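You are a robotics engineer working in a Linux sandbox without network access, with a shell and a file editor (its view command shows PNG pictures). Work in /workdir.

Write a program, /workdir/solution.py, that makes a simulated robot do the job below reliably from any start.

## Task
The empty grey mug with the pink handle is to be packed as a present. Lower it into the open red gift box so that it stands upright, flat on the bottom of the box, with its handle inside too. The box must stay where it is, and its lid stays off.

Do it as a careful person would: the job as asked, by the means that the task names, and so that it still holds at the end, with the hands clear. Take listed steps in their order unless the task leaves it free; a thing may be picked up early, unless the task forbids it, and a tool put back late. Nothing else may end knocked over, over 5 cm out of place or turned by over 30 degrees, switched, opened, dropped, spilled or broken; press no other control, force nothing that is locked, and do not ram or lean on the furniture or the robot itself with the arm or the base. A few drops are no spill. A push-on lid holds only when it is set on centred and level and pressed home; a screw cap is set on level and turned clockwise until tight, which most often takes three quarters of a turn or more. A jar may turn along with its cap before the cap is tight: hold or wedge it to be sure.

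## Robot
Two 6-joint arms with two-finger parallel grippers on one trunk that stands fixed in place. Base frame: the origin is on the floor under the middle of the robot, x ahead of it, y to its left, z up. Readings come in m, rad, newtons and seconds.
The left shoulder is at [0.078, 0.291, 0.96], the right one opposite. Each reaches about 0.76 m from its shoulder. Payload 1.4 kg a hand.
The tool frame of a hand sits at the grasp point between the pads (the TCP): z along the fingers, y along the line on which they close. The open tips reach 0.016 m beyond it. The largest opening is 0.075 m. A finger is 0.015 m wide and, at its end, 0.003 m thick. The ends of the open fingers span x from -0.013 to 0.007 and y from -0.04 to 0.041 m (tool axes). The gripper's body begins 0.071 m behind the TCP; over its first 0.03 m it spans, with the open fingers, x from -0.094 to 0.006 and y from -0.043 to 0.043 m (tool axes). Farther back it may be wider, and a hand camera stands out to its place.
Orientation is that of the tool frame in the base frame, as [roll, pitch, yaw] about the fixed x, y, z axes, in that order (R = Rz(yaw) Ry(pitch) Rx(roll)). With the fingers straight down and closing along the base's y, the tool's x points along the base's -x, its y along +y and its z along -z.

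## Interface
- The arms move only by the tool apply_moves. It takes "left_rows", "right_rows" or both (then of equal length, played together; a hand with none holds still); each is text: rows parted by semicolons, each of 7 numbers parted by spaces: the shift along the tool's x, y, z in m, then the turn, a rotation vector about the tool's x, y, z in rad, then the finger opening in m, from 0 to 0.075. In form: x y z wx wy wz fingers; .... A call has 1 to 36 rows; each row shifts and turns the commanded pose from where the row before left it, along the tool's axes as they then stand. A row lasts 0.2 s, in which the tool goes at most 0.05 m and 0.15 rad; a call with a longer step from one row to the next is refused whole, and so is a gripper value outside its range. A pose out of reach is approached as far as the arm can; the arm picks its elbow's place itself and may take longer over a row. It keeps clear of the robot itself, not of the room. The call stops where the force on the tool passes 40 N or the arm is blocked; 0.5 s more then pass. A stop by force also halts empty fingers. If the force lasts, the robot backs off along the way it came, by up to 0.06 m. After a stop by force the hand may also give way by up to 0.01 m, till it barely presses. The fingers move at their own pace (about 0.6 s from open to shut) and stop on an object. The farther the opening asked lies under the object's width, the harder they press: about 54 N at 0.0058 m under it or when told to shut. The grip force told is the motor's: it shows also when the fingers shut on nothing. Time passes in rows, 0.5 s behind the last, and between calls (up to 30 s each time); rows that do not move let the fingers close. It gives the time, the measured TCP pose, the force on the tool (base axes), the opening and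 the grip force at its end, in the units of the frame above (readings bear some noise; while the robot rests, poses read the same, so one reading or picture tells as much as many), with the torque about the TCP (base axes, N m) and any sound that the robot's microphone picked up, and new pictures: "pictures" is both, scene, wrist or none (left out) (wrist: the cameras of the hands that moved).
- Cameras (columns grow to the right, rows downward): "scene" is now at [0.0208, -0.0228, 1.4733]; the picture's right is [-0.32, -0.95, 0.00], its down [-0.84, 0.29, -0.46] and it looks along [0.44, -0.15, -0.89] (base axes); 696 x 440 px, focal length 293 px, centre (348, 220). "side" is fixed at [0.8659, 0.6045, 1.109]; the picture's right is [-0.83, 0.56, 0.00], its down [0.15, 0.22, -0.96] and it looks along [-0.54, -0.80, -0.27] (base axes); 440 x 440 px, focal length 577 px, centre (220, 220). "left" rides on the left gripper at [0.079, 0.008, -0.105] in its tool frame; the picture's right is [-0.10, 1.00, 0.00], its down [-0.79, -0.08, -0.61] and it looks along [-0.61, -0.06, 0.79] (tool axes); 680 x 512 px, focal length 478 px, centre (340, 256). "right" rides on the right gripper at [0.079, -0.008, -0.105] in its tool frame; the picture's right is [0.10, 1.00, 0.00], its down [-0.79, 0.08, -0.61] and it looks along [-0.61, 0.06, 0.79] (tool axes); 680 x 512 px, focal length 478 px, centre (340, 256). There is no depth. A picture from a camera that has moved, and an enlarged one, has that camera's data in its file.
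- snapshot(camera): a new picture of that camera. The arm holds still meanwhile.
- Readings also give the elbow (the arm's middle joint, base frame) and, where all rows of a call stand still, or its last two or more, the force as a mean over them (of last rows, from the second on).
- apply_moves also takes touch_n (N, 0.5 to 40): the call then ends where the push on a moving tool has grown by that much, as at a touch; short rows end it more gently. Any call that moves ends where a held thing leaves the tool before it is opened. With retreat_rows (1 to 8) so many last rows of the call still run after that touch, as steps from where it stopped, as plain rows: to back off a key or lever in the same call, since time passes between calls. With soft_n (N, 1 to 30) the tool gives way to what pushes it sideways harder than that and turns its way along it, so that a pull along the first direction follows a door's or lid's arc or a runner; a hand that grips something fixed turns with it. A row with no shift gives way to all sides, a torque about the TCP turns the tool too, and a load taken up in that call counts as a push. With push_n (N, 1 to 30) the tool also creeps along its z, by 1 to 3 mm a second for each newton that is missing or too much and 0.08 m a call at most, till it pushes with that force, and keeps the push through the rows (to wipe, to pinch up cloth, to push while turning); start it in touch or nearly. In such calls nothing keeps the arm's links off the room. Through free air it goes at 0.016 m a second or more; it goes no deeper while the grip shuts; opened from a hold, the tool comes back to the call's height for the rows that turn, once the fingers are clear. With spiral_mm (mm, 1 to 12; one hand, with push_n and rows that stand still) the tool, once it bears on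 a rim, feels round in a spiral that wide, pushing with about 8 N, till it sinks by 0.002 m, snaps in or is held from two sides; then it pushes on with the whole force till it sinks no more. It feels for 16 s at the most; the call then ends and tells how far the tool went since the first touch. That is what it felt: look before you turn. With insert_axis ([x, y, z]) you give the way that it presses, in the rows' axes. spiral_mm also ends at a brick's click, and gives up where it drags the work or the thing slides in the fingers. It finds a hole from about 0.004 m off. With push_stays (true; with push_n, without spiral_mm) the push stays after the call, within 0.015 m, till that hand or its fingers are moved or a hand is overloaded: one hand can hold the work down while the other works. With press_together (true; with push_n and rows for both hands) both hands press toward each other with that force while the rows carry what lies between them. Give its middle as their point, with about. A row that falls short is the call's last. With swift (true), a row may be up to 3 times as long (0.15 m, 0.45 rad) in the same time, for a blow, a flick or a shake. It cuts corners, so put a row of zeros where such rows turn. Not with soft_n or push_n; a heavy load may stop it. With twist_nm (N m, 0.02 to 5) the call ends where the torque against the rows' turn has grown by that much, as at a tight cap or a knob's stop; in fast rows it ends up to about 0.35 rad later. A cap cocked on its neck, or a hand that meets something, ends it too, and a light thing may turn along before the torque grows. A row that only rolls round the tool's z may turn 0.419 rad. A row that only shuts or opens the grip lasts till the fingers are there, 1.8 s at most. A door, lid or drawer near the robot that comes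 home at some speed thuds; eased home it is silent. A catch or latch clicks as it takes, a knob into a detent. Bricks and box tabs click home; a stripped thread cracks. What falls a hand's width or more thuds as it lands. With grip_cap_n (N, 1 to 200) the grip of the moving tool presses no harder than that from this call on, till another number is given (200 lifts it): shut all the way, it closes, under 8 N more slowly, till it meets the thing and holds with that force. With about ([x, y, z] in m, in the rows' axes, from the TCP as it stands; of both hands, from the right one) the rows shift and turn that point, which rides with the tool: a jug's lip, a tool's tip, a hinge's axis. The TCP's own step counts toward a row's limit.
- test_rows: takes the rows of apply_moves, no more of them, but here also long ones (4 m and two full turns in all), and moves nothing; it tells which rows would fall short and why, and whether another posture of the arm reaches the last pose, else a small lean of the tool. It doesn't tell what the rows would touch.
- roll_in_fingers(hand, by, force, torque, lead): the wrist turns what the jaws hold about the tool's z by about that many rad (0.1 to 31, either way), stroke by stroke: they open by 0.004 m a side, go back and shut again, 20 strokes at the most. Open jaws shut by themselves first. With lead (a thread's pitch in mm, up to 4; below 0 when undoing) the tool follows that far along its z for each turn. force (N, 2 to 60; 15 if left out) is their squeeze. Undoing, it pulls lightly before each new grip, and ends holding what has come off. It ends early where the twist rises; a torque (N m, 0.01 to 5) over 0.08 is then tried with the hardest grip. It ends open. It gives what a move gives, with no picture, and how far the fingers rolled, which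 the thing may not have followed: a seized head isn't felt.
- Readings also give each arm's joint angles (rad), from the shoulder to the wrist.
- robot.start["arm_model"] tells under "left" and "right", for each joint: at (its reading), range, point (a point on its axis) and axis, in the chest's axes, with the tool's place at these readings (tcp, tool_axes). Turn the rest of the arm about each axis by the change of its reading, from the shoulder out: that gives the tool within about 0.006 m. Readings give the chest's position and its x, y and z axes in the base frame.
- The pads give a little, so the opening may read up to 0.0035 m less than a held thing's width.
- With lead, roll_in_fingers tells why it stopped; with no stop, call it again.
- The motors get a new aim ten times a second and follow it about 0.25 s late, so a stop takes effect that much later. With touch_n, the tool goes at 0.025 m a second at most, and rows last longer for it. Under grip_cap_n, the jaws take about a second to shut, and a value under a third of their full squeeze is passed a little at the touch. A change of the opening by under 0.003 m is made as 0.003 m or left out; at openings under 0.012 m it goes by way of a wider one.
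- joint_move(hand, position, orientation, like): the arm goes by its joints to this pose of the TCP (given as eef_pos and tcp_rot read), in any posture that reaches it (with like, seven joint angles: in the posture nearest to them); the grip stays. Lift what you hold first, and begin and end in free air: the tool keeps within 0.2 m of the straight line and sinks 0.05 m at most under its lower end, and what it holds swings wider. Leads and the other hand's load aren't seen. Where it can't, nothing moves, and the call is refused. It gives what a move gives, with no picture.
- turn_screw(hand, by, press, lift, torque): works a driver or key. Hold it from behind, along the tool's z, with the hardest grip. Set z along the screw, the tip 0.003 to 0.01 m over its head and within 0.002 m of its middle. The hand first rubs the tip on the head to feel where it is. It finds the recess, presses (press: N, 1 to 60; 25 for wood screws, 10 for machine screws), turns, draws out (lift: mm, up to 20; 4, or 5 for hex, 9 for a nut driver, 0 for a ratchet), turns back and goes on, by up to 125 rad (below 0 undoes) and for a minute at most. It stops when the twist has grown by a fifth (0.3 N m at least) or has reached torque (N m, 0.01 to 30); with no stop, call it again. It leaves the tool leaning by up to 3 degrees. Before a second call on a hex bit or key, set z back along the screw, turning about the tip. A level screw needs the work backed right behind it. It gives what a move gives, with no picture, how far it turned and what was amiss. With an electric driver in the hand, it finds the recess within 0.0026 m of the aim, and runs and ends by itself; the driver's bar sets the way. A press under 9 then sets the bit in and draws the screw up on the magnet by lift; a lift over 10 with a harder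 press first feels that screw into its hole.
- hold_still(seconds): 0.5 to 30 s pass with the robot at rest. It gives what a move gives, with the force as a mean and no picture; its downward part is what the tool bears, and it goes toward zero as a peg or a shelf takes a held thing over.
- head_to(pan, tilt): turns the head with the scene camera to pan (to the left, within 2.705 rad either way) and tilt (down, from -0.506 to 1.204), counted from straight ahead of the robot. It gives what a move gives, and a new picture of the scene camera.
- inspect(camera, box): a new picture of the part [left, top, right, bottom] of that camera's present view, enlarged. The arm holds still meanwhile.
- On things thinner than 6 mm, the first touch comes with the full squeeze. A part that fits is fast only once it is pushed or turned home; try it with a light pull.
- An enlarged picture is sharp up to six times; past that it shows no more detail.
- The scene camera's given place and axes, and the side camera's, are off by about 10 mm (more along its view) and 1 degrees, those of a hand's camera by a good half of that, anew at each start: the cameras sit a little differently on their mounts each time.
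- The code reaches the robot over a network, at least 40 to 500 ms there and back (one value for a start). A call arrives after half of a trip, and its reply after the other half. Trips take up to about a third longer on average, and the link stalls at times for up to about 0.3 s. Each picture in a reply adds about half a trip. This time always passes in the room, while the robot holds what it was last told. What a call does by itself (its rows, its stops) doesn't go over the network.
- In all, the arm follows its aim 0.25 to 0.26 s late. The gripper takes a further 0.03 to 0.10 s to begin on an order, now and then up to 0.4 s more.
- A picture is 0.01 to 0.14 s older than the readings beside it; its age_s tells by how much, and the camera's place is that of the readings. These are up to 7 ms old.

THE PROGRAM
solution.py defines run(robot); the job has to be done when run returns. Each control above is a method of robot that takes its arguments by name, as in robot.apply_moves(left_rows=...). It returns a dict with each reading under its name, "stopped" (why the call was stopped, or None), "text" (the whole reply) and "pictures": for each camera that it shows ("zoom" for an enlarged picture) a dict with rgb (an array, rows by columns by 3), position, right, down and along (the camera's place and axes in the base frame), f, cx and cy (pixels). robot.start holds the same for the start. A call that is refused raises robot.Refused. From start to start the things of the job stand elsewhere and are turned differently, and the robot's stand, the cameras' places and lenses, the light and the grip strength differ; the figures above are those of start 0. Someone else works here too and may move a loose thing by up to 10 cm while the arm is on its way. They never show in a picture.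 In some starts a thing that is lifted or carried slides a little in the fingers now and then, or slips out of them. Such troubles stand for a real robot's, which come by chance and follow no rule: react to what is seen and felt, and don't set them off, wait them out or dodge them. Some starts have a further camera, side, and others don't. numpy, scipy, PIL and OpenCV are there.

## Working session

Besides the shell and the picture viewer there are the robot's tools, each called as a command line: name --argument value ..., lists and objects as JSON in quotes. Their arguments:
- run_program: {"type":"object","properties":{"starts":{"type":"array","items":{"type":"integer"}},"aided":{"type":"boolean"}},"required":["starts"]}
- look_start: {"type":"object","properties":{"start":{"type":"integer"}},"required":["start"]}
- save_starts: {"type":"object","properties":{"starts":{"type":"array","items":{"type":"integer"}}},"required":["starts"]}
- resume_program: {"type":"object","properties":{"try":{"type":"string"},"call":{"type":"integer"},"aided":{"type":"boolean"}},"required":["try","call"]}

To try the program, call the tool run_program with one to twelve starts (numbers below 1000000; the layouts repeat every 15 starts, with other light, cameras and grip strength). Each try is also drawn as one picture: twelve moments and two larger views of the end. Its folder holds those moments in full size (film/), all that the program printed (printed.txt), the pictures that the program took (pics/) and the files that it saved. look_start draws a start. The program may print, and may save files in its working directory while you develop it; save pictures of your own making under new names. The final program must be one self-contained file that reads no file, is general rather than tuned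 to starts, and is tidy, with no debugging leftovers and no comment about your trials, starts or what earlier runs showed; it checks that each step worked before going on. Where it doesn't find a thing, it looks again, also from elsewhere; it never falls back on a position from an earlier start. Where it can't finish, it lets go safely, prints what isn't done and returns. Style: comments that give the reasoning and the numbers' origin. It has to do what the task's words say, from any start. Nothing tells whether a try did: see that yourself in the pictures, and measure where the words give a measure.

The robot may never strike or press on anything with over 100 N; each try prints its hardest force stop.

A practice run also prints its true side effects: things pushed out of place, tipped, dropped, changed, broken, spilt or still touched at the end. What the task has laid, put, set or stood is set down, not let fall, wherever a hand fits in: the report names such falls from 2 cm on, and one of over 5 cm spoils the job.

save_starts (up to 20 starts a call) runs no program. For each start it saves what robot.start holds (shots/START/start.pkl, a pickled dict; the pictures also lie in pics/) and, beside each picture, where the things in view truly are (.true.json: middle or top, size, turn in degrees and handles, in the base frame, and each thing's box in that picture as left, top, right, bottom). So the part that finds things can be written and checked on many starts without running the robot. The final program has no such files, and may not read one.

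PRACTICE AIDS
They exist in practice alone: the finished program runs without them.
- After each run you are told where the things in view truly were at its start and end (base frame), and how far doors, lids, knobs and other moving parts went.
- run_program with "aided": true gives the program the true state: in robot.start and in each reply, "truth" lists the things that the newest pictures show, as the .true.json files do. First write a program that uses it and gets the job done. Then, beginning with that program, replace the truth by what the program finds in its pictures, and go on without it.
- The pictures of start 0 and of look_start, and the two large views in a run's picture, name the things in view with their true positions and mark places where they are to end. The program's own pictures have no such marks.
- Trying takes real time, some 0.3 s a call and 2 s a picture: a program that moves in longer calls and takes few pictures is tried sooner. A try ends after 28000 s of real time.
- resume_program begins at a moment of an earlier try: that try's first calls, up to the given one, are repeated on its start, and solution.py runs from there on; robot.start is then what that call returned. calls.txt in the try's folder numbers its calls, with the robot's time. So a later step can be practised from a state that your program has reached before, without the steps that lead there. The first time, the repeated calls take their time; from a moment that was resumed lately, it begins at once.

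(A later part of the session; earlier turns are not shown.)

run_program --starts '[37,18,35,32,33,52,47,48,39,41,42,43]' --aided true

```text
start 37: the program ran to its end; ended at 96 s after 69 calls; force stops 0; side effects: none; picture: runs/013_start37/film.png
truly, at the start (base frame, m): mug middle [0.477, 0.16, 0.8], turned 153.0 degrees; gift box top [0.529, -0.164, 0.754], turned 121.0 degrees; gift box middle [0.529, -0.164, 0.798], turned 121.0 degrees; pen pot middle [0.54, -0.319, 0.799], turned -90.0 degrees; box lid middle [0.54, 0.38, 0.776], turned -90.0 degrees
truly, at the end (base frame, m): mug middle [0.528, -0.155, 0.804], turned 143.0 degrees; box lid middle [0.54, 0.38, 0.776], turned -90.0 degrees; pen pot middle [0.54, -0.319, 0.799], turned -90.0 degrees
truly, parts that move: stapler arm turns from 0 (shut) to 9 (open) degrees: -0 at the start, -0 to -0 on the way, -0 at the end; ink pad lid turns from 0 (shut) to 180 (open) degrees: 180 at the start, 180 to 180 on the way, 180 at the end
Done: the mug stands in the box, handle inside, and the hands are clear.
calls 69 cpu 8

start 18: the program ran to its end; ended at 101 s after 74 calls; force stops 0; side effects: none; picture: runs/013_start18/film.png
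truly, at the start (base frame, m): mug middle [0.509, -0.052, 0.8], turned -131.0 degrees; box lid middle [0.59, 0.28, 0.776], turned -90.0 degrees; gift box middle [0.599, -0.411, 0.798], turned 46.0 degrees
truly, at the end (base frame, m): mug middle [0.595, -0.406, 0.804], turned 163.0 degrees; gift box middle [0.599, -0.411, 0.799], turned 46.0 degrees; pen pot middle [0.59, -0.571, 0.799], turned -90.0 degrees
truly, parts that move: ink pad lid turns from 0 (shut) to 180 (open) degrees: 180 at the start, 180 to 180 on the way, 180 at the end; stapler arm turns from 0 (shut) to 9 (open) degrees: -0 at the start, -0 to -0 on the way, -0 at the end
Done: the mug stands in the box, handle inside, and the hands are clear.
calls 74 cpu 4

start 35: the program ran to its end; ended at 98 s after 80 calls; force stops 0; side effects: none; picture: runs/013_start35/film.png
truly, at the start (base frame, m): mug middle [0.617, 0.091, 0.8], turned 33.0 degrees; gift box middle [0.643, -0.128, 0.798], turned -88.0 degrees; box lid middle [0.64, 0.33, 0.776], turned -90.0 degrees; pen pot middle [0.688, -0.4, 0.799], turned -90.0 degrees
truly, at the end (base frame, m): mug middle [0.655, -0.125, 0.804], turned 26.0 degrees
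truly, parts that move: ink pad lid turns from 0 (shut) to 180 (open) degrees: 180 at the start, 180 to 180 on the way, 180 at the end; stapler arm turns from 0 (shut) to 9 (open) degrees: -0 at the start, -0 to -0 on the way, -0 at the end
Done: the mug stands in the box, handle inside, and the hands are clear.
calls 80 cpu 7

start 32: the program ran to its end; ended at 99 s after 73 calls; force stops 0; side effects: none; picture: runs/013_start32/film.png
truly, at the start (base frame, m): mug middle [0.475, 0.152, 0.8], turned 71.0 degrees; gift box top [0.609, -0.204, 0.754], turned -179.0 degrees; box lid middle [0.54, 0.33, 0.776], turned -90.0 degrees; gift box middle [0.609, -0.204, 0.798], turned -179.0 degrees; stapler arm middle [0.755, 0.198, 0.791], turned to -0.0 degrees (shut 0.0, open 9.0); stapler middle [0.755, 0.2, 0.766], turned -90.0 degrees
truly, at the end (base frame, m): mug middle [0.622, -0.203, 0.804], turned 28.0 degrees; gift box top [0.609, -0.204, 0.754], turned -179.0 degrees; pen pot middle [0.54, -0.501, 0.799], turned -90.0 degrees; box lid middle [0.54, 0.33, 0.776], turned -90.0 degrees
truly, parts that move: stapler arm turns from 0 (shut) to 9 (open) degrees: -0 at the start, -0 to -0 on the way, -0 at the end; ink pad lid turns from 0 (shut) to 180 (open) degrees: 180 at the start, 180 to 180 on the way, 180 at the end; punch button slides from 0 (shut) to 6 (open) mm: -0 at the start, -0 to -0 on the way, -0 at the end
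Done: the mug stands in the box, handle inside, and the hands are clear.
calls 73 cpu 5

start 33: the program ran to its end; ended at 118 s after 74 calls; force stops 0; side effects: none; picture: runs/013_start33/film.png
truly, at the start (base frame, m): mug middle [0.509, -0.052, 0.8], turned -131.0 degrees; box lid middle [0.59, 0.28, 0.776], turned -90.0 degrees; gift box middle [0.599, -0.411, 0.798], turned 46.0 degrees
truly, at the end (base frame, m): mug middle [0.597, -0.405, 0.804], turned 161.0 degrees; gift box middle [0.599, -0.411, 0.799], turned 46.0 degrees; pen pot middle [0.59, -0.571, 0.799], turned -90.0 degrees
truly, parts that move: ink pad lid turns from 0 (shut) to 180 (open) degrees: 180 at the start, 180 to 180 on the way, 180 at the end; stapler arm turns from 0 (shut) to 9 (open) degrees: -0 at the start, -0 to -0 on the way, -0 at the end
Done: the mug stands in the box, handle inside, and the hands are clear.
calls 74 cpu 8

start 52: the program ran to its end; ended at 102 s after 72 calls; force stops 0; side effects: none; picture: runs/013_start52/film.png
truly, at the start (base frame, m): mug middle [0.477, 0.16, 0.8], turned 153.0 degrees; box lid middle [0.54, 0.38, 0.776], turned -90.0 degrees; gift box middle [0.529, -0.164, 0.798], turned 121.0 degrees; pen pot middle [0.54, -0.319, 0.799], turned -90.0 degrees
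truly, at the end (base frame, m): mug middle [0.533, -0.155, 0.804], turned 148.0 degrees; box lid middle [0.54, 0.38, 0.776], turned -90.0 degrees; pen pot middle [0.54, -0.319, 0.799], turned -90.0 degrees
truly, parts that move: stapler arm turns from 0 (shut) to 9 (open) degrees: -0 at the start, -0 to -0 on the way, -0 at the end; ink pad lid turns from 0 (shut) to 180 (open) degrees: 180 at the start, 180 to 180 on the way, 180 at the end
Done: the mug stands in the box, handle inside, and the hands are clear.
calls 72 cpu 7

start 47: the program ran to its end; ended at 95 s after 74 calls; force stops 0; side effects: none; picture: runs/013_start47/film.png
truly, at the start (base frame, m): mug middle [0.475, 0.152, 0.8], turned 71.0 degrees; box lid middle [0.54, 0.33, 0.776], turned -90.0 degrees; gift box middle [0.609, -0.204, 0.798], turned -179.0 degrees
truly, at the end (base frame, m): mug middle [0.623, -0.203, 0.804], turned 29.0 degrees; pen pot middle [0.54, -0.501, 0.799], turned -90.0 degrees; box lid middle [0.54, 0.33, 0.776], turned -90.0 degrees
truly, parts that move: stapler arm turns from 0 (shut) to 9 (open) degrees: -0 at the start, -0 to -0 on the way, -0 at the end; ink pad lid turns from 0 (shut) to 180 (open) degrees: 180 at the start, 180 to 180 on the way, 180 at the end; punch button slides from 0 (shut) to 6 (open) mm: -0 at the start, -0 to -0 on the way, -0 at the end
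Done: the mug stands in the box, handle inside, and the hands are clear.
calls 74 cpu 5

start 48: the program ran to its end; ended at 104 s after 72 calls; force stops 0; side effects: none; picture: runs/013_start48/film.png
truly, at the start (base frame, m): mug middle [0.509, -0.052, 0.8], turned -131.0 degrees; box lid middle [0.59, 0.28, 0.776], turned -90.0 degrees; gift box middle [0.599, -0.411, 0.798], turned 46.0 degrees; pen pot middle [0.59, -0.571, 0.799], turned -90.0 degrees
truly, at the end (base frame, m): mug middle [0.599, -0.406, 0.804], turned 162.0 degrees; pen pot middle [0.59, -0.571, 0.799], turned -90.0 degrees; gift box middle [0.599, -0.411, 0.799], turned 46.0 degrees
truly, parts that move: ink pad lid turns from 0 (shut) to 180 (open) degrees: 180 at the start, 180 to 180 on the way, 180 at the end; stapler arm turns from 0 (shut) to 9 (open) degrees: -0 at the start, -0 to -0 on the way, -0 at the end
Done: the mug stands in the box, handle inside, and the hands are clear.
calls 72 cpu 9

start 39: the program ran to its end; ended at 107 s after 78 calls; force stops 0; side effects: none; picture: runs/013_start39/film.png
truly, at the start (base frame, m): mug middle [0.557, 0.02, 0.8], turned -127.0 degrees; gift box top [0.595, -0.158, 0.754], turned -137.0 degrees; gift box middle [0.595, -0.158, 0.798], turned -137.0 degrees; pen pot middle [0.625, -0.4, 0.799], turned -90.0 degrees; box lid middle [0.59, 0.33, 0.776], turned -90.0 degrees
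truly, at the end (base frame, m): mug middle [0.593, -0.162, 0.804], turned -113.0 degrees; box lid middle [0.59, 0.33, 0.776], turned -90.0 degrees
truly, parts that move: ink pad lid turns from 0 (shut) to 180 (open) degrees: 180 at the start, 180 to 180 on the way, 180 at the end; stapler arm turns from 0 (shut) to 9 (open) degrees: -0 at the start, -0 to -0 on the way, -0 at the end; kitchen scale tare button slides from 0 (shut) to 2 (open) mm: -0 at the start, -0 to -0 on the way, -0 at the end; punch button slides from 0 (shut) to 6 (open) mm: -0 at the start, -0 to -0 on the way, -0 at the end
Starting over: the mug is no longer where it was.
Done: the mug stands in the box, handle inside, and the hands are clear.
calls 78 cpu 5

start 41: the program ran to its end; ended at 91 s after 77 calls; force stops 0; side effects: none; picture: runs/013_start41/film.png
truly, at the start (base frame, m): mug middle [0.566, 0.118, 0.8], turned -78.0 degrees; gift box middle [0.6, -0.055, 0.798], turned 69.0 degrees; box lid middle [0.59, 0.28, 0.776], turned -90.0 degrees; pen pot middle [0.59, -0.377, 0.799], turned -90.0 degrees
truly, at the end (base frame, m): mug middle [0.603, -0.066, 0.804], turned -88.0 degrees; pen pot middle [0.59, -0.377, 0.799], turned -90.0 degrees
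truly, parts that move: stapler arm turns from 0 (shut) to 9 (open) degrees: -0 at the start, -0 to -0 on the way, -0 at the end; ink pad lid turns from 0 (shut) to 180 (open) degrees: 180 at the start, 180 to 180 on the way, 180 at the end
Done: the mug stands in the box, handle inside, and the hands are clear.
calls 77 cpu 5

start 42: the program ran to its end; ended at 90 s after 73 calls; force stops 0; side effects: none; picture: runs/013_start42/film.png
truly, at the start (base frame, m): mug middle [0.611, 0.026, 0.8], turned 42.0 degrees; gift box middle [0.617, -0.163, 0.798], turned 1.0 degrees; pen pot middle [0.64, -0.518, 0.799], turned -90.0 degrees; box lid middle [0.64, 0.33, 0.776], turned -90.0 degrees
truly, at the end (base frame, m): mug middle [0.63, -0.161, 0.804], turned 27.0 degrees
truly, parts that move: ink pad lid turns from 0 (shut) to 180 (open) degrees: 180 at the start, 180 to 180 on the way, 180 at the end; stapler arm turns from 0 (shut) to 9 (open) degrees: -0 at the start, -0 to -0 on the way, -0 at the end
Done: the mug stands in the box, handle inside, and the hands are clear.
calls 73 cpu 4

start 43: the program ran to its end; ended at 187 s after 145 calls; force stops 0; side effects: none; picture: runs/013_start43/film.png
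truly, at the start (base frame, m): mug middle [0.612, 0.029, 0.8], turned -35.0 degrees; gift box middle [0.598, -0.191, 0.798], turned 122.0 degrees; box lid middle [0.64, 0.33, 0.776], turned -90.0 degrees
truly, at the end (base frame, m): mug middle [0.606, -0.199, 0.804], turned -32.0 degrees
truly, parts that move: ink pad lid turns from 0 (shut) to 180 (open) degrees: 180 at the start, 180 to 180 on the way, 180 at the end; stapler arm turns from 0 (shut) to 9 (open) degrees: -0 at the start, -0 to -0 on the way, -0 at the end
Starting over: the mug is no longer under the hand.
Starting over: neither arm can take the mug and reach the box with it.
Starting over: neither arm can take the mug and reach the box with it.
Starting over: neither arm can take the mug and reach the box with it.
Starting over: neither arm can take the mug and reach the box with it.
Starting over: neither arm can take the mug and reach the box with it.
Starting over: neither arm can take the mug and reach the box with it.
Starting over: neither arm can take the mug and reach the box with it.
Starting over: neither arm can take the mug and reach the box with it.
Starting over: neither arm can take the mug and reach the box with it.
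Not done: the mug is not packed (neither arm can take the mug and reach the box with it).
calls 145 cpu 20
```

```bash
cd /workdir && ls && ls runs | tail -20 && wc -l src/*.py && cat runs/013_start43/printed.txt | tail -40
```

```text
build.sh
dev
pics
runs
shots
show_truth.py
solution.py
src
start0
012_start31
012_start34
012_start35
012_start36
012_start37
012_start38
012_start40
012_start44
013_start18
013_start32
013_start33
013_start35
013_start37
013_start39
013_start41
013_start42
013_start43
013_start47
013_start48
013_start52
   89 src/10_head.py
  538 src/20_vision.py
  179 src/30_arm.py
  208 src/40_plan.py
  398 src/50_job.py
 1412 total
Starting over: the mug is no longer under the hand.
Starting over: neither arm can take the mug and reach the box with it.
Starting over: neither arm can take the mug and reach the box with it.
Starting over: neither arm can take the mug and reach the box with it.
Starting over: neither arm can take the mug and reach the box with it.
Starting over: neither arm can take the mug and reach the box with it.
Starting over: neither arm can take the mug and reach the box with it.
Starting over: neither arm can take the mug and reach the box with it.
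Starting over: neither arm can take the mug and reach the box with it.
Starting over: neither arm can take the mug and reach the box with it.
Not done: the mug is not packed (neither arm can take the mug and reach the box with it).
calls 145 cpu 20
```

```bash
cd /workdir && cat src/10_head.py src/20_vision.py
```

```text
"""Pack the grey mug into the open red gift box."""
import itertools

import cv2
import numpy as np
from scipy.interpolate import CubicSpline
from scipy.linalg import block_diag
from scipy.spatial import ConvexHull
from scipy.spatial.transform import Rotation

# ---------------------------------------------------------------------------
# Shapes, in m, measured on the things themselves.  The origin of mug and box is
# the middle of the foot, z is up, and the mug's handle points along its x.
# ---------------------------------------------------------------------------
TABLE_Z = 0.75                      # a first guess; the fit may move it
MUG_H, MUG_R, MUG_BORE = 0.100, 0.0403, 0.0363
MUG_RIM = [(MUG_R, 0.0987), (0.0383, MUG_H), (MUG_BORE, 0.0987)]     # its section (radius, z)
MUG_FOOT = [(0.0393, 0.0037), (0.0355, 0.0)]                        # that of the foot's bevel
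HANDLE_PATH = [(0.042, 0.0855), (0.055, 0.0878), (0.0665, 0.0775), (0.0725, 0.056),
               (0.068, 0.0335), (0.056, 0.023), (0.042, 0.018)]  # the tube's middle (x, z)
HANDLE_TUBE = 0.0056                # the tube's radius
BOX_H, BOX_OUT = 0.0962, 0.0645     # height and half width of the red outside
BOX_LINING = 0.0639                 # half width of the white lining at the rim
BOX_ROOM, BOX_FLOOR = 0.062, 0.004  # half width of the free room, height of its floor

UP = np.array([0.0, 0.0, 1.0])
DEG = np.pi / 180
FIXED = 1e-6                        # the doubt of what a fit must leave alone


def turn(vector):
    return Rotation.from_rotvec(vector).as_matrix()


def turn_vector(R):
    return Rotation.from_matrix(R).as_rotvec()


def unit(v):
    return v / np.maximum(np.linalg.norm(v, axis=-1, keepdims=True), 1e-12)


def heading(angle):
    """The level unit vector(s) at this angle from x."""
    return np.stack([np.cos(angle), np.sin(angle), np.zeros_like(angle, float)], -1)


def wrap(angle):
    return (angle + np.pi) % (2 * np.pi) - np.pi


class Pose:
    """A place p and axes R (as columns)."""

    def __init__(self, p, R):
        self.p, self.R = np.array(p, float), np.array(R, float)

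    def __matmul__(self, other):
        return Pose(self.p + self.R @ other.p, self.R @ other.R)

    def inv(self):
        return Pose(-self.p @ self.R, self.R.T)

    def outward(self, points):
        return self.p + np.asarray(points) @ self.R.T

    def inward(self, points):
        return (np.asarray(points) - self.p) @ self.R

    def shifted(self, by):
        return Pose(self.p + by, self.R)

    def turned(self, vector, about):
        R = turn(vector)
        return Pose(about + R @ (self.p - about), R @ self.R)

    @property
    def yaw(self):
        return np.arctan2(self.R[1, 0], self.R[0, 0])

    @property
    def lean(self):
        return np.arccos(np.clip(self.R[2, 2], -1, 1))


def upright(p, yaw):
    return Pose(p, turn(yaw * UP))


# ---------------------------------------------------------------------------
# Seeing.  There is no depth and no camera is quite where it is said to be, so
# edge models of known size are fitted to the pictures, together with the
# cameras' own poses.  A model is a set of marks: a point on an edge, the edge's
# direction, the side on which a colour channel is higher, and that channel.
# ---------------------------------------------------------------------------
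LIGHT, WHITE, RED, PINK, EITHER, SHEEN = range(6)   # EITHER: of unknown sign; SHEEN: light, if it shows


def join(parts):
    return [np.concatenate(column) for column in zip(*parts)]


def line_marks(a, b, side, channel, count):
    a, b = np.array(a, float), np.array(b, float)
    share = (np.arange(count)[:, None] + 0.5) / count
    return (a + share * (b - a), np.tile(unit(b - a), (count, 1)),
            np.tile(np.array(side, float), (count, 1)), np.full(count, channel))


def solid(points):
    """The planes of the convex solid round these points."""
    return np.unique(ConvexHull(points).equations.round(9), axis=0)


def block(xs, ys, zs):
    return np.array(list(itertools.product(xs, ys, zs)), float)


def blocked(planes, points, eye):
    """Which of the points does the solid hide from the eye?"""
    start = points @ planes[:, :3].T + planes[:, 3]
    rate = (eye - points) @ planes[:, :3].T
    share = -start / np.where(abs(rate) < 1e-12, 1e-12, rate)
    enters = np.where(rate <= -1e-12, share, 0).max(1)
    leaves = np.where(rate > -1e-12, share, 1).min(1)
    return np.maximum(enters, 0) < np.minimum(leaves, 1)


def handle_line(steps):
    spline = CubicSpline(np.arange(len(HANDLE_PATH)), [(x, 0, z) for x, z in HANDLE_PATH])
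    return spline(steps), unit(spline(steps, 1))


MUG_SOLID = solid([MUG_R * 1.03 * heading(a) + z * UP
                   for a in np.arange(0, 360, 15) * DEG for z in (0, MUG_H + 0.001)])
HANDLE_SOLID = solid((handle_line(np.arange(7))[0][:, None] + block((0, 0.008), (-0.011, 0.011), (-0.007, 0.007)))
                     .reshape(-1, 3))
BOX_SOLIDS = [solid(block((BOX_ROOM, BOX_OUT + 0.001), (-BOX_OUT, BOX_OUT), (0, BOX_H + 0.001))
                    @ turn(k * 90 * DEG * UP)) for k in range(4)]


def ring_marks(section, out, eye, side, channel):
    """The upper (`side` 1) or lower outline of a ring with this section, in the directions `out`."""
    along = np.cross(UP, out)
    corners = np.array([radius * out + z * UP for radius, z in section])
    across = side * unit(np.cross(eye - corners[0], along))
    outermost = corners[(corners * across).sum(2).argmax(0), np.arange(len(out))]
    return outermost, along, -across, np.full(len(out), channel)


def body_marks(eye):
    """The mug without its handle: the rim (a ridge, brighter than the walls), foot and flanks."""
    distance = np.hypot(eye[0], eye[1])
    facing, half = np.arctan2(eye[1], eye[0]), np.arccos(min(MUG_R / distance, 1))
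    near = heading(facing + np.linspace(-0.95, 0.95, 24) * half)
    slope = (eye[2] - MUG_H) / distance
    if slope > 0.12:
        parts = [ring_marks(MUG_RIM, heading(np.arange(48) * np.pi / 24), eye, side, LIGHT) for side in (-1, 1)]
    else:                       # edge-on, only its crest against the room is sure to show
        far = heading(facing + np.pi + np.linspace(-0.95, 0.95, 24) * (np.pi - half))
        parts = [ring_marks(MUG_RIM, far if slope > 0 else near, eye, 1, EITHER),
                 ring_marks(MUG_RIM, near, eye, -1, SHEEN)]
        if slope > 0.03:
            parts.append(ring_marks(MUG_RIM, near, eye, 1, SHEEN))
    parts.append(ring_marks(MUG_FOOT, near[1::2], eye, -1, EITHER))
    for out in heading(facing + np.array([-half, half])):
        parts.append(line_marks(MUG_FOOT[0][0] * out + 0.008 * UP, MUG_R * out + (MUG_H - 0.004) * UP,
                                -out, EITHER, 20))
    return join(parts)


def handle_marks(eye):
    middle, along = handle_line(np.linspace(0.4, 5.6, 18))
    across = unit(np.cross(along, eye - middle))
    marks = join([(middle + side * HANDLE_TUBE * across, along, -side * across, np.full(len(middle), PINK))
                  for side in (-1, 1)])
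    free = ~blocked(MUG_SOLID, marks[0], eye)
    return [column[free] for column in marks]


def mug_marks(eye):
    return join([body_marks(eye), handle_marks(eye)])


def box_marks(eye):
    """The white lining's rim, and the outline of the red walls that face the eye."""
    parts = []
    for k in range(4):
        out, along = heading(k * 90 * DEG), heading((k + 1) * 90 * DEG)
        faces = eye @ out > BOX_OUT
        parts.append(line_marks(BOX_LINING * (out - 0.94 * along) + BOX_H * UP,
                                BOX_LINING * (out + 0.94 * along) + BOX_H * UP, -out, WHITE, 20))
        if faces:
            parts.append(line_marks(BOX_OUT * (out - 0.9 * along), BOX_OUT * (out + 0.9 * along), UP, RED, 10))
        if faces != (eye @ along > BOX_OUT):
            corner = BOX_OUT * (out + along)
            parts.append(line_marks(corner + 0.006 * UP, corner + (BOX_H - 0.006) * UP,
                                    -along if faces else -out, RED, 12))
    return join(parts)


# A finger's outline in the tool frame as (x, thickness beyond its pad, z): the
# back of the edge that faces the hand's camera, and the far edge of the pad.
FINGER_BACK = [(0.0075, 0.0016, 0.0163), (0.0075, 0.0067, -0.0097), (0.0075, 0.012, -0.0217)]
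FINGER_EDGE = [(0.0065, 0, 0.0171), (-0.004, 0, 0.0167), (-0.0131, 0, 0.0078), (-0.0245, 0, -0.0097)]


def finger_marks(opening):
    parts = []
    for side, path in itertools.product((-1, 1), (FINGER_BACK, FINGER_EDGE)):
        path = (np.array(path) + (0, opening / 2, 0)) * (1, side, 1)
        parts += [line_marks(a, b, (0, 1, 0), EITHER, 10) for a, b in zip(path, path[1:])]
    return join(parts)


# The rest of the hand in the tool frame, a few mm oversize.
PALM = block((-0.097, 0.012), (-0.052, 0.052), (-0.097, -0.052))
WRIST = block((-0.076, -0.01), (-0.033, 0.033), (-0.26, -0.097))
STALK = block((-0.02, 0.08), (-0.009, 0.009), (-0.130, -0.118))
HOUSING = block((0.074, 0.104), (-0.016, 0.016), (-0.137, -0.107))      # of the hand's camera


def hand_solids(opening):
    """Fingers, palm and wrist: what they hide is ignored."""
    finger = np.vstack([block((-0.01, 0.009), (-0.002, 0.005), (0.019,)),
                        block((-0.09, 0.012), (-0.002, 0.027), (-0.06,))]) + (0, opening / 2, 0)
    return [solid(part) for part in (finger, finger * (1, -1, 1), PALM, WRIST)]


class Body(Pose):
    """A pose for the fit to find.  It is expected where it is first put, give or take
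    `doubt`: three shifts (m) and three turns (rad) about `pivot`, in the base axes."""

    def __init__(self, pose, doubt, marks=None, solids=(), middle=0.07 * UP):
        super().__init__(pose.p, pose.R)
        self.expected = Pose(pose.p, pose.R)
        self.doubt, self.pivot = np.array(doubt, float), None
        self.marks, self.solids, self.middle = marks, solids, middle

    def put(self, pose):
        self.p, self.R = pose.p.copy(), pose.R.copy()

    def pose(self):
        return Pose(self.p, self.R)

    def stiffness(self):
        """How firmly the expectation holds against shifts of the origin and turns about it."""
        lever = np.eye(6)
        if self.pivot is not None:
            lever[:3, 3:] = np.cross(np.eye(3), self.pivot - self.expected.p).T
        return lever.T @ np.diag(np.array(self.doubt) ** -2.0) @ lever


def doubt(metres, radians):
    return [metres] * 3 + [radians] * 3


def standing(across, height, yaw):
    """The doubt of a thing that stands on the table."""
    return [across, across, height, FIXED, FIXED, yaw]


def mug_body(pose, doubts):
    return Body(pose, doubts, mug_marks, [MUG_SOLID])


def box_body(pose, doubts):
    return Body(pose, doubts, box_marks, BOX_SOLIDS)


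class Picture:
    def __init__(self, data):
        self.rgb, self.f = data["rgb"], data["f"]
        self.centre = np.array([data["cx"], data["cy"]]) - 0.5      # as array indices
        self.size = np.array(self.rgb.shape[1::-1])
        axes = np.array([data["right"], data["down"], data["along"]]).T
        self.told = Pose(data["position"], Rotation.from_matrix(axes).as_matrix())
        r, g, b = cv2.split(cv2.GaussianBlur(self.rgb.astype(np.float32), (0, 0), 0.8))
        # Red card, yellow ribbon and black table all lack blue, so blue marks the white lining.
        light = (r + g + b) / 3
        self.channels = [light, b, r - b, r - g, b, light]

    def project(self, eye, points):
        local = eye.inward(points)
        return self.f * local[..., :2] / np.maximum(local[..., 2:], 1e-3) + self.centre

    def holds(self, pixels, margin=3):
        return ((pixels > margin) & (pixels < self.size - 1 - margin)).all(-1)


def look_up(image, pixels):
    flat = np.round(pixels).astype(int)
    return image[np.clip(flat[..., 1], 0, image.shape[0] - 1), np.clip(flat[..., 0], 0, image.shape[1] - 1)]


class Camera(Body):
    """One viewpoint with its pictures.  `screens` are (pose, solids) that stand in its view;
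    `own` are solids in the camera's frame that ride with it."""

    def __init__(self, pose, doubts, pictures, screens=(), own=()):
        super().__init__(pose, doubts)
        self.pictures, self.screens = list(pictures), list(screens)
        self.own = own


def in_sight(camera, points, others):
    """Which of the points are hidden neither by the robot nor by these other things?"""
    screens = camera.screens + [(other, other.solids) for other in others]
    if camera.own:
        screens.append((camera @ camera.own[0], camera.own[1]))
    shown = camera.inward(points)[:, 2] > 0.03
    for pose, solids in screens:
        local, eye = pose.inward(points), pose.inward(camera.p)
        for planes in solids:
            shown &= ~blocked(planes, local, eye)
    return shown


def visible_marks(camera, picture, thing, others):
    """The thing's marks in this picture: points, pixels, normals (to the high side), channels."""
    points, along, side, channel = thing.marks(thing.inward(camera.p))
    points = thing.outward(points)
    pixels = picture.project(camera, points)
    keep = picture.holds(pixels) & in_sight(camera, points, [other for other in others if other is not thing])
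    tangent = unit(picture.project(camera, points + 1e-4 * along @ thing.R.T) - pixels)
    normal = np.stack([-tangent[:, 1], tangent[:, 0]], 1)
    high = picture.project(camera, points + 1e-4 * side @ thing.R.T) - pixels
    normal *= np.where((high * normal).sum(1) < 0, -1, 1)[:, None]
    return points[keep], pixels[keep], normal[keep], channel[keep]


def find_edges(picture, pixels, normal, channel, reach):
    """For each mark the offset (px) along its normal to the likeliest edge within `reach`,
    and that edge's slope in grey levels a pixel (0 where there is none)."""
    steps = np.arange(-np.ceil(reach) - 1, np.ceil(reach) + 1.01, 0.5)
    tangent = np.stack([-normal[:, 1], normal[:, 0]], 1)
    grid = (pixels[:, None, None] + steps[:, None, None] * normal[:, None, None]
            + np.array([-1.5, 0, 1.5])[:, None] * tangent[:, None, None]).astype(np.float32)
    profile = np.zeros((len(pixels), len(steps)), np.float32)
    for c in np.unique(channel):
        rows = channel == c
        read = cv2.remap(picture.channels[c], grid[rows].reshape(rows.sum(), -1, 2), None,
                         cv2.INTER_LINEAR, borderMode=cv2.BORDER_REPLICATE)
        profile[rows] = read.reshape(rows.sum(), -1, 3).mean(2)
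    slope = profile[:, 2:] - profile[:, :-2]
    slope[channel == EITHER] = abs(slope[channel == EITHER])
    before, here, after, steps = slope[:, :-2], slope[:, 1:-1], slope[:, 2:], steps[2:-2]
    peak = (here >= before) & (here > after) & (here > 2.0)         # 2 levels: above the grain
    merit = np.where(peak, np.sqrt(abs(here)) * np.exp(-0.5 * (steps / reach) ** 2), 0)
    at = np.arange(len(pixels)), merit.argmax(1)
    between = 0.25 * (before[at] - after[at]) / np.minimum(before[at] - 2 * here[at] + after[at], -1e-6)
    found = merit[at] > 0
< truncated lines 353-357 >
... picture.f / max(camera.inward(thing.outward(thing.middle))[2], 0.05)


NARROWING = (0.006, 0.005, 0.004, 0.003, 0.002, 0.0015, 0.0012, 0.0012)


def fit(cameras, things, reaches=NARROWING):
    """Gauss-Newton on all poses at once, seeking edges ever nearer (m) to the model."""
    bodies = list(things) + list(cameras)
    slots = [slice(6 * i, 6 * i + 6) for i in range(len(bodies))]
    for reach in reaches:
        A = block_diag(*[body.stiffness() for body in bodies])
        b = -A @ np.concatenate([np.r_[body.p - body.expected.p, turn_vector(body.R @ body.expected.R.T)]
                                 for body in bodies])
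        for (i, thing), (k, camera) in itertools.product(enumerate(things), enumerate(cameras, len(things))):
            for picture in camera.pictures:
                points, pixels, normal, channel = visible_marks(camera, picture, thing, things)
                if not len(points):
                    continue
                scale = pixels_per_metre(camera, picture, thing)
                window = max(reach * scale, 2.0)
                offset, slope = find_edges(picture, pixels, normal, channel, window)
                # An edge is trusted to 1 px or 0.5 mm; faint and stray ones count less.
                weight = (np.minimum(slope / 8, 1) / (1 + (offset / (0.4 * window)) ** 2) ** 2
                          / max(1.0, 0.0005 * scale) ** 2)
                local = camera.inward(points)
                pull = (np.c_[normal, -(normal * local[:, :2]).sum(1) / local[:, 2]]
                        * (picture.f / local[:, 2:])) @ camera.R.T
                J = np.zeros((len(points), len(b)))
                J[:, slots[i]] = np.c_[pull, np.cross(points - thing.p, pull)]
                J[:, slots[k]] = -np.c_[pull, np.cross(points - camera.p, pull)]
                A += J.T @ (J * weight[:, None])
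                b += J.T @ (weight * offset)
        step = np.linalg.solve(A, b)
        for body, slot in zip(bodies, slots):
            body.put(Pose(body.p + step[slot][:3], turn(step[slot][3:]) @ body.R))


def agreement(camera, thing, others=()):
    """The share of the thing's visible marks that lie on an edge, and how many are visible."""
    hits = []
    for picture in camera.pictures:
        _, pixels, normal, channel = visible_marks(camera, picture, thing, others)
        if len(pixels):
            window = max(0.0009 * pixels_per_metre(camera, picture, thing), 1.5)
            offset, slope = find_edges(picture, pixels, normal, channel, window)
            hits += list(((slope > 3) & (abs(offset) <= window))[channel != SHEEN])
    return (np.mean(hits) if hits else 0.0), len(hits)


def best_fit(cameras, things, starts, reaches=NARROWING):
    """A fit stays in the nearest hollow: fit the last thing after each step of `starts`, which
    puts the bodies, and keep the best.  Returns the share of its marks that lie on edges."""
    bodies, best = [*things, *cameras], (-1, None)
    for _ in starts:
        fit(cameras, things, reaches)
        shares, counts = np.array([agreement(camera, things[-1], things) for camera in cameras]).T
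        share = shares @ counts / counts.sum() if counts.sum() > 20 else 0.0
        if share > best[0]:
            best = (share, [body.pose() for body in bodies])
        if share > 0.85:
            break
    for body, pose in zip(bodies, best[1]):
        body.put(pose)
    return best[0]


class Votes:
    """Slides outlines over a camera's first picture, by up to `reach` m at the thing's
    distance, and tells how well they lie on edges."""

    def __init__(self, camera, thing, reach):
        self.camera, self.picture = camera, camera.pictures[0]
        scale = pixels_per_metre(camera, self.picture, thing)
        self.cell = max(1.0, 0.001 * scale)         # a millimetre or a pixel
        self.span = int(reach * scale / self.cell) + 1
        self.slopes = []
        for channel in self.picture.channels:
            small = cv2.resize(channel, None, fx=1 / self.cell, fy=1 / self.cell, interpolation=cv2.INTER_AREA)
            self.slopes.append([np.pad(part, self.span + 1)
                                for part in np.gradient(cv2.GaussianBlur(small, (0, 0), 1.2))])

    def cast(self, thing, others):
        """The votes for each slide (no slide is in the middle) and the number of voters."""
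        _, pixels, normal, channel = visible_marks(self.camera, self.picture, thing, others)
        side = 2 * self.span + 1
        votes = np.zeros((side, side), np.float32)
        for (x, y), (nx, ny), c in zip(np.round((pixels + 0.5) / self.cell + 0.5).astype(int), normal, channel):
            part = np.s_[y:y + side, x:x + side]
            slope = self.slopes[c][1][part] * np.float32(nx) + self.slopes[c][0][part] * np.float32(ny)
            votes += np.clip(0.5 * abs(slope) if c == EITHER else slope, 0, 5)
        return votes, len(pixels)


def along_sight(camera, thing, depths, rolls=(0,)):
    """The thing's poses at these changes of its distance and rolls about the line of sight."""
    middle = thing.outward(thing.middle)
    sight = unit(middle - camera.p)
    return [thing.turned(roll * sight, middle).shifted(depth * sight) for depth in depths for roll in rolls]


def lock_on(camera, thing, mover, reach, poses=None, others=()):
    """Slide the outlines that the thing has in these poses over one picture, and put `mover`
    (the camera or the thing) where they lie best on edges."""
    ballot, picture = Votes(camera, thing, reach), camera.pictures[0]
    start = thing.pose()
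    best, best_pose = -1, start
    for pose in poses or [start]:
        thing.put(pose)
        votes, voters = ballot.cast(thing, others)
        merit = votes.max() / (voters + 20)         # 20: a handful of marks proves little
        if merit > best:
            middle = thing.outward(thing.middle)
            slide = (np.array(np.unravel_index(votes.argmax(), votes.shape))[::-1] - ballot.span) * ballot.cell
            seen = unit(camera.R @ np.r_[(picture.project(camera, middle) + slide - picture.centre) / picture.f, 1])
            swing = turn(np.cross(unit(middle - camera.p), seen))
            best, best_pose = merit, Pose(camera.p + swing @ (thing.p - camera.p), swing @ thing.R)
    if mover is thing:
        thing.put(best_pose)
    else:
        thing.put(start)
        camera.put(start @ best_pose.inv() @ camera)


def likely_poses(cameras, thing, reach, turns, others):
    """For each of these turns about its middle, the thing's pose within `reach` at which its
    outline lies best on edges in all the cameras at once; the best first."""
    shifts = block(*[np.arange(-(reach // 0.0015), reach // 0.0015 + 1) * 0.0015] * 3)
    start, middle = thing.pose(), thing.outward(thing.middle)
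    ballots = [Votes(camera, thing, 1.5 * reach) for camera in cameras]
    slides = [(b.picture.project(b.camera, middle + shifts) - b.picture.project(b.camera, middle)) / b.cell + b.span
              for b in ballots]
    nearness = 1 - 0.1 * (shifts ** 2).sum(1) / reach ** 2          # of equals, the least shift wins
    found = []
    for vector in turns:
        thing.put(start.turned(vector, middle))
        casts = [ballot.cast(thing, others) for ballot in ballots]
        merit = (nearness * sum(look_up(votes, slide) for (votes, _), slide in zip(casts, slides))
                 / (sum(voters for _, voters in casts) + 20))
        found.append((-merit.max(), thing.shifted(shifts[merit.argmax()])))
    return [pose for _, pose in sorted(found, key=lambda option: option[0])]


def find_mount(picture, told, opening):
    """The camera's pose on the hand, from the open fingers in its picture, and how well they fit."""
    fits = []
    for depth in np.arange(-0.015, 0.016, 0.005):
        camera = Camera(told, doubt(0.006, 0.6 * DEG), [picture])
        fingers = Body(upright(np.zeros(3), 0), doubt(FIXED, FIXED),
                       lambda eye: finger_marks(opening), middle=np.zeros(3))
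        lock_on(camera, fingers, camera, 0.018, along_sight(camera, fingers, [depth]))
        fit([camera], [fingers], (0.003, 0.002, 0.002, 0.001, 0.001, 0.0006, 0.0006))
        fits.append((agreement(camera, fingers)[0], camera.pose()))
    return max(fits, key=lambda found: found[0])


def sweep_table(camera, picture, height, step, score_of, count, apart):
    """The best few places on the table ahead (x, y, angle) for a score of many places."""
    xs, ys = np.meshgrid(np.arange(0.3, 0.9, step), np.arange(-0.8, 0.8, step))
    places = np.stack([xs.ravel(), ys.ravel(), np.full(xs.size, height)], 1)
    places = places[picture.holds(picture.project(camera, places + 0.05 * UP), 8)]
    if not len(places):
        return []
    score, angle = score_of(places)
    found = []
    while len(found) < count and score.max() > 0:
        i = score.argmax()
        found.append((upright(places[i], angle[i]), score[i]))
        score[np.linalg.norm(places - places[i], axis=1) < apart] = 0
    return found


def box_guesses(camera, picture, height):
    """Places where red walls stand round a pale opening."""
    r, g, b = cv2.split(picture.rgb.astype(np.float32) + 4)
    red = ((r > 1.7 * b) & (r > 1.5 * g) & (r > 45)).astype(np.float32)
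    pale = ((np.minimum(g, b) > 0.55 * r) & (b > 60)).astype(np.float32)

    def score_of(places):
        scores = []
        yaws = np.arange(0, 90, 10) * DEG
        for yaw in yaws:
            R = turn(yaw * UP)
            opening = block((-0.052, 0, 0.052), (-0.052, 0, 0.052), (BOX_H,)) @ R.T
            inside = look_up(pale, picture.project(camera, places[:, None] + opening)).mean(1)
            walls, weights = 0, 1e-9
            for k in range(4):
                face = block((BOX_OUT,), (-0.052, -0.025, 0.025, 0.052), (0.02, 0.05, 0.085))
                face = face @ turn((yaw + k * 90 * DEG) * UP).T
                weight = np.maximum(unit(camera.p - places) @ heading(yaw + k * 90 * DEG) - 0.1, 0)
                walls = walls + weight * look_up(red, picture.project(camera, places[:, None] + face)).mean(1)
                weights = weights + weight
            scores.append(inside * walls / weights)
        return np.max(scores, 0) - 0.3, yaws[np.argmax(scores, 0)]

    return [pose for pose, _ in sweep_table(camera, picture, height, 0.008, score_of, 3, 0.06)]


def mug_guesses(camera, picture, height):
    """Places where a grey shape of the mug's size is lighter than the table all round."""
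    r, g, b = cv2.split(cv2.GaussianBlur(picture.rgb.astype(np.float32), (0, 0), 0.7) + 8)
    grey = (np.maximum(np.maximum(r, g), b) < 1.45 * np.minimum(np.minimum(r, g), b)).astype(np.float32)
    level = np.log(b)

    def score_of(places):
        facing = np.arctan2(camera.p[1] - places[:, 1], camera.p[0] - places[:, 0])
        # The outline as (angle from the camera's side, height): far rim, flanks, foot.
        outline = ([(a, MUG_H) for a in range(90, 271, 20)] + [(a, 0.012) for a in range(-60, 61, 30)]
                   + [(a, z) for a in (-90, 90) for z in (0.02, 0.04, 0.06, 0.08)])
        angles, heights = np.array(outline).T
        out, base = heading(facing[:, None] + angles * DEG), places[:, None] + heights[:, None] * UP
        inner = picture.project(camera, base + (MUG_R - 0.005) * out)
        outer = picture.project(camera, base + (MUG_R + 0.012) * out)
        contrast = np.clip((look_up(level, inner) - look_up(level, outer)) / 0.4, -0.5, 1)
        filled = picture.project(camera, base + 0.5 * MUG_R * out)
        score = (contrast * look_up(grey, inner)).mean(1) * look_up(grey, filled).mean(1)
        return score - 0.2, np.zeros(len(places))

    return [pose for pose, _ in sweep_table(camera, picture, height, 0.005, score_of, 5, 0.04)]


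def handle_yaw(cameras, mug, others=(), span=180 * DEG):
    """The turn of the mug about its axis, up to `span` either way, that puts the handle on a
    pink band of its width, and how many points of the handle then lie on such a band."""
    turns = np.arange(-span, span, 3 * DEG)
    middle, along = (np.vstack([line @ (mug.R @ turn(a * UP)).T for a in turns])
                     for line in handle_line(np.linspace(0.5, 5.5, 24)))
    middle = middle + mug.p
    merit, hits = np.zeros(len(turns)), np.zeros(len(turns))
    for camera in cameras:
        picture = camera.pictures[0]
        r, g, b = cv2.split(cv2.GaussianBlur(picture.rgb.astype(np.float32), (0, 0), 1.0) + 12)
        # The handle has 1.3 to 2.2 times as much red as green, the red card more, grey less.
        pink = np.clip((r / g - 1.15) / 0.25, 0, 1) * np.clip((2.8 - r / g) / 0.5, 0, 1) * (b > 0.7 * g)
        across = unit(np.cross(along, camera.p - middle))
        band = look_up(pink, picture.project(camera, middle + np.multiply.outer(
            (-0.003, 0, 0.003, -0.01, 0.01), across)))
        # The box's reflections are pink too, but broad; its edges are, but thin.
        value = band[:3].min(0) - 0.7 * band[3:].min(0) - 0.3 * band[3:].mean(0)
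        shown = (picture.holds(picture.project(camera, middle)) & in_sight(camera, middle, others)
                 & ~blocked(MUG_SOLID, mug.inward(middle), mug.inward(camera.p)))
        merit += (shown * (value - 0.25)).reshape(len(turns), -1).sum(1)
        hits += (shown * value.clip(0)).reshape(len(turns), -1).sum(1)
    best = np.convolve(np.r_[merit[-1], merit, merit[0]], np.ones(3), "valid").argmax()
    return turns[best], hits[best]


class TableMap:
    """How far each place on the table round the mug is from the table's edge and from all
    things but mug and box, judged by the edges in a picture."""
    CELL, SPAN = 0.003, 0.27

    def __init__(self, camera, mug, box):
        picture, steps = camera.pictures[0], np.arange(-self.SPAN, self.SPAN, self.CELL)
        self.corner = mug.p[:2] - self.SPAN
        shade = np.log(cv2.GaussianBlur(picture.rgb.astype(np.float32), (0, 0), 1.5) + 12)
        slope = np.hypot(*np.gradient(shade, axis=(0, 1))).max(2)
        for thing, plan in ((mug, MUG_POINTS * (1.25, 1.25, 0)), (box, block(*[(-0.075, 0.075)] * 2, (0,)))):
            halo = picture.project(camera, thing.outward(np.vstack([plan - 0.01 * UP, plan + 0.11 * UP])))
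            cv2.fillConvexPoly(slope, cv2.convexHull(halo.astype(np.int32)), 0)
        # The top's cloudy pattern and soft shadows change by under 7 % a pixel, outlines by over 11 %.
        _, lines = cv2.connectedComponents((slope > 0.06).astype(np.uint8))
        outlines = cv2.dilate(np.isin(lines, lines[slope > 0.1]).astype(np.uint8), np.ones((3, 3)))
        pixels = picture.project(camera, mug.p + np.stack([*np.meshgrid(steps, steps), np.zeros((len(steps),) * 2)], -1))
        free = np.pad((look_up(outlines, pixels) == 0) & picture.holds(pixels), 1)
        self.room = cv2.distanceTransform(free.astype(np.uint8), cv2.DIST_L2, 5)[1:-1, 1:-1] * self.CELL

    def room_at(self, places):
        return look_up(self.room, (places[..., :2] - self.corner) / self.CELL)
```

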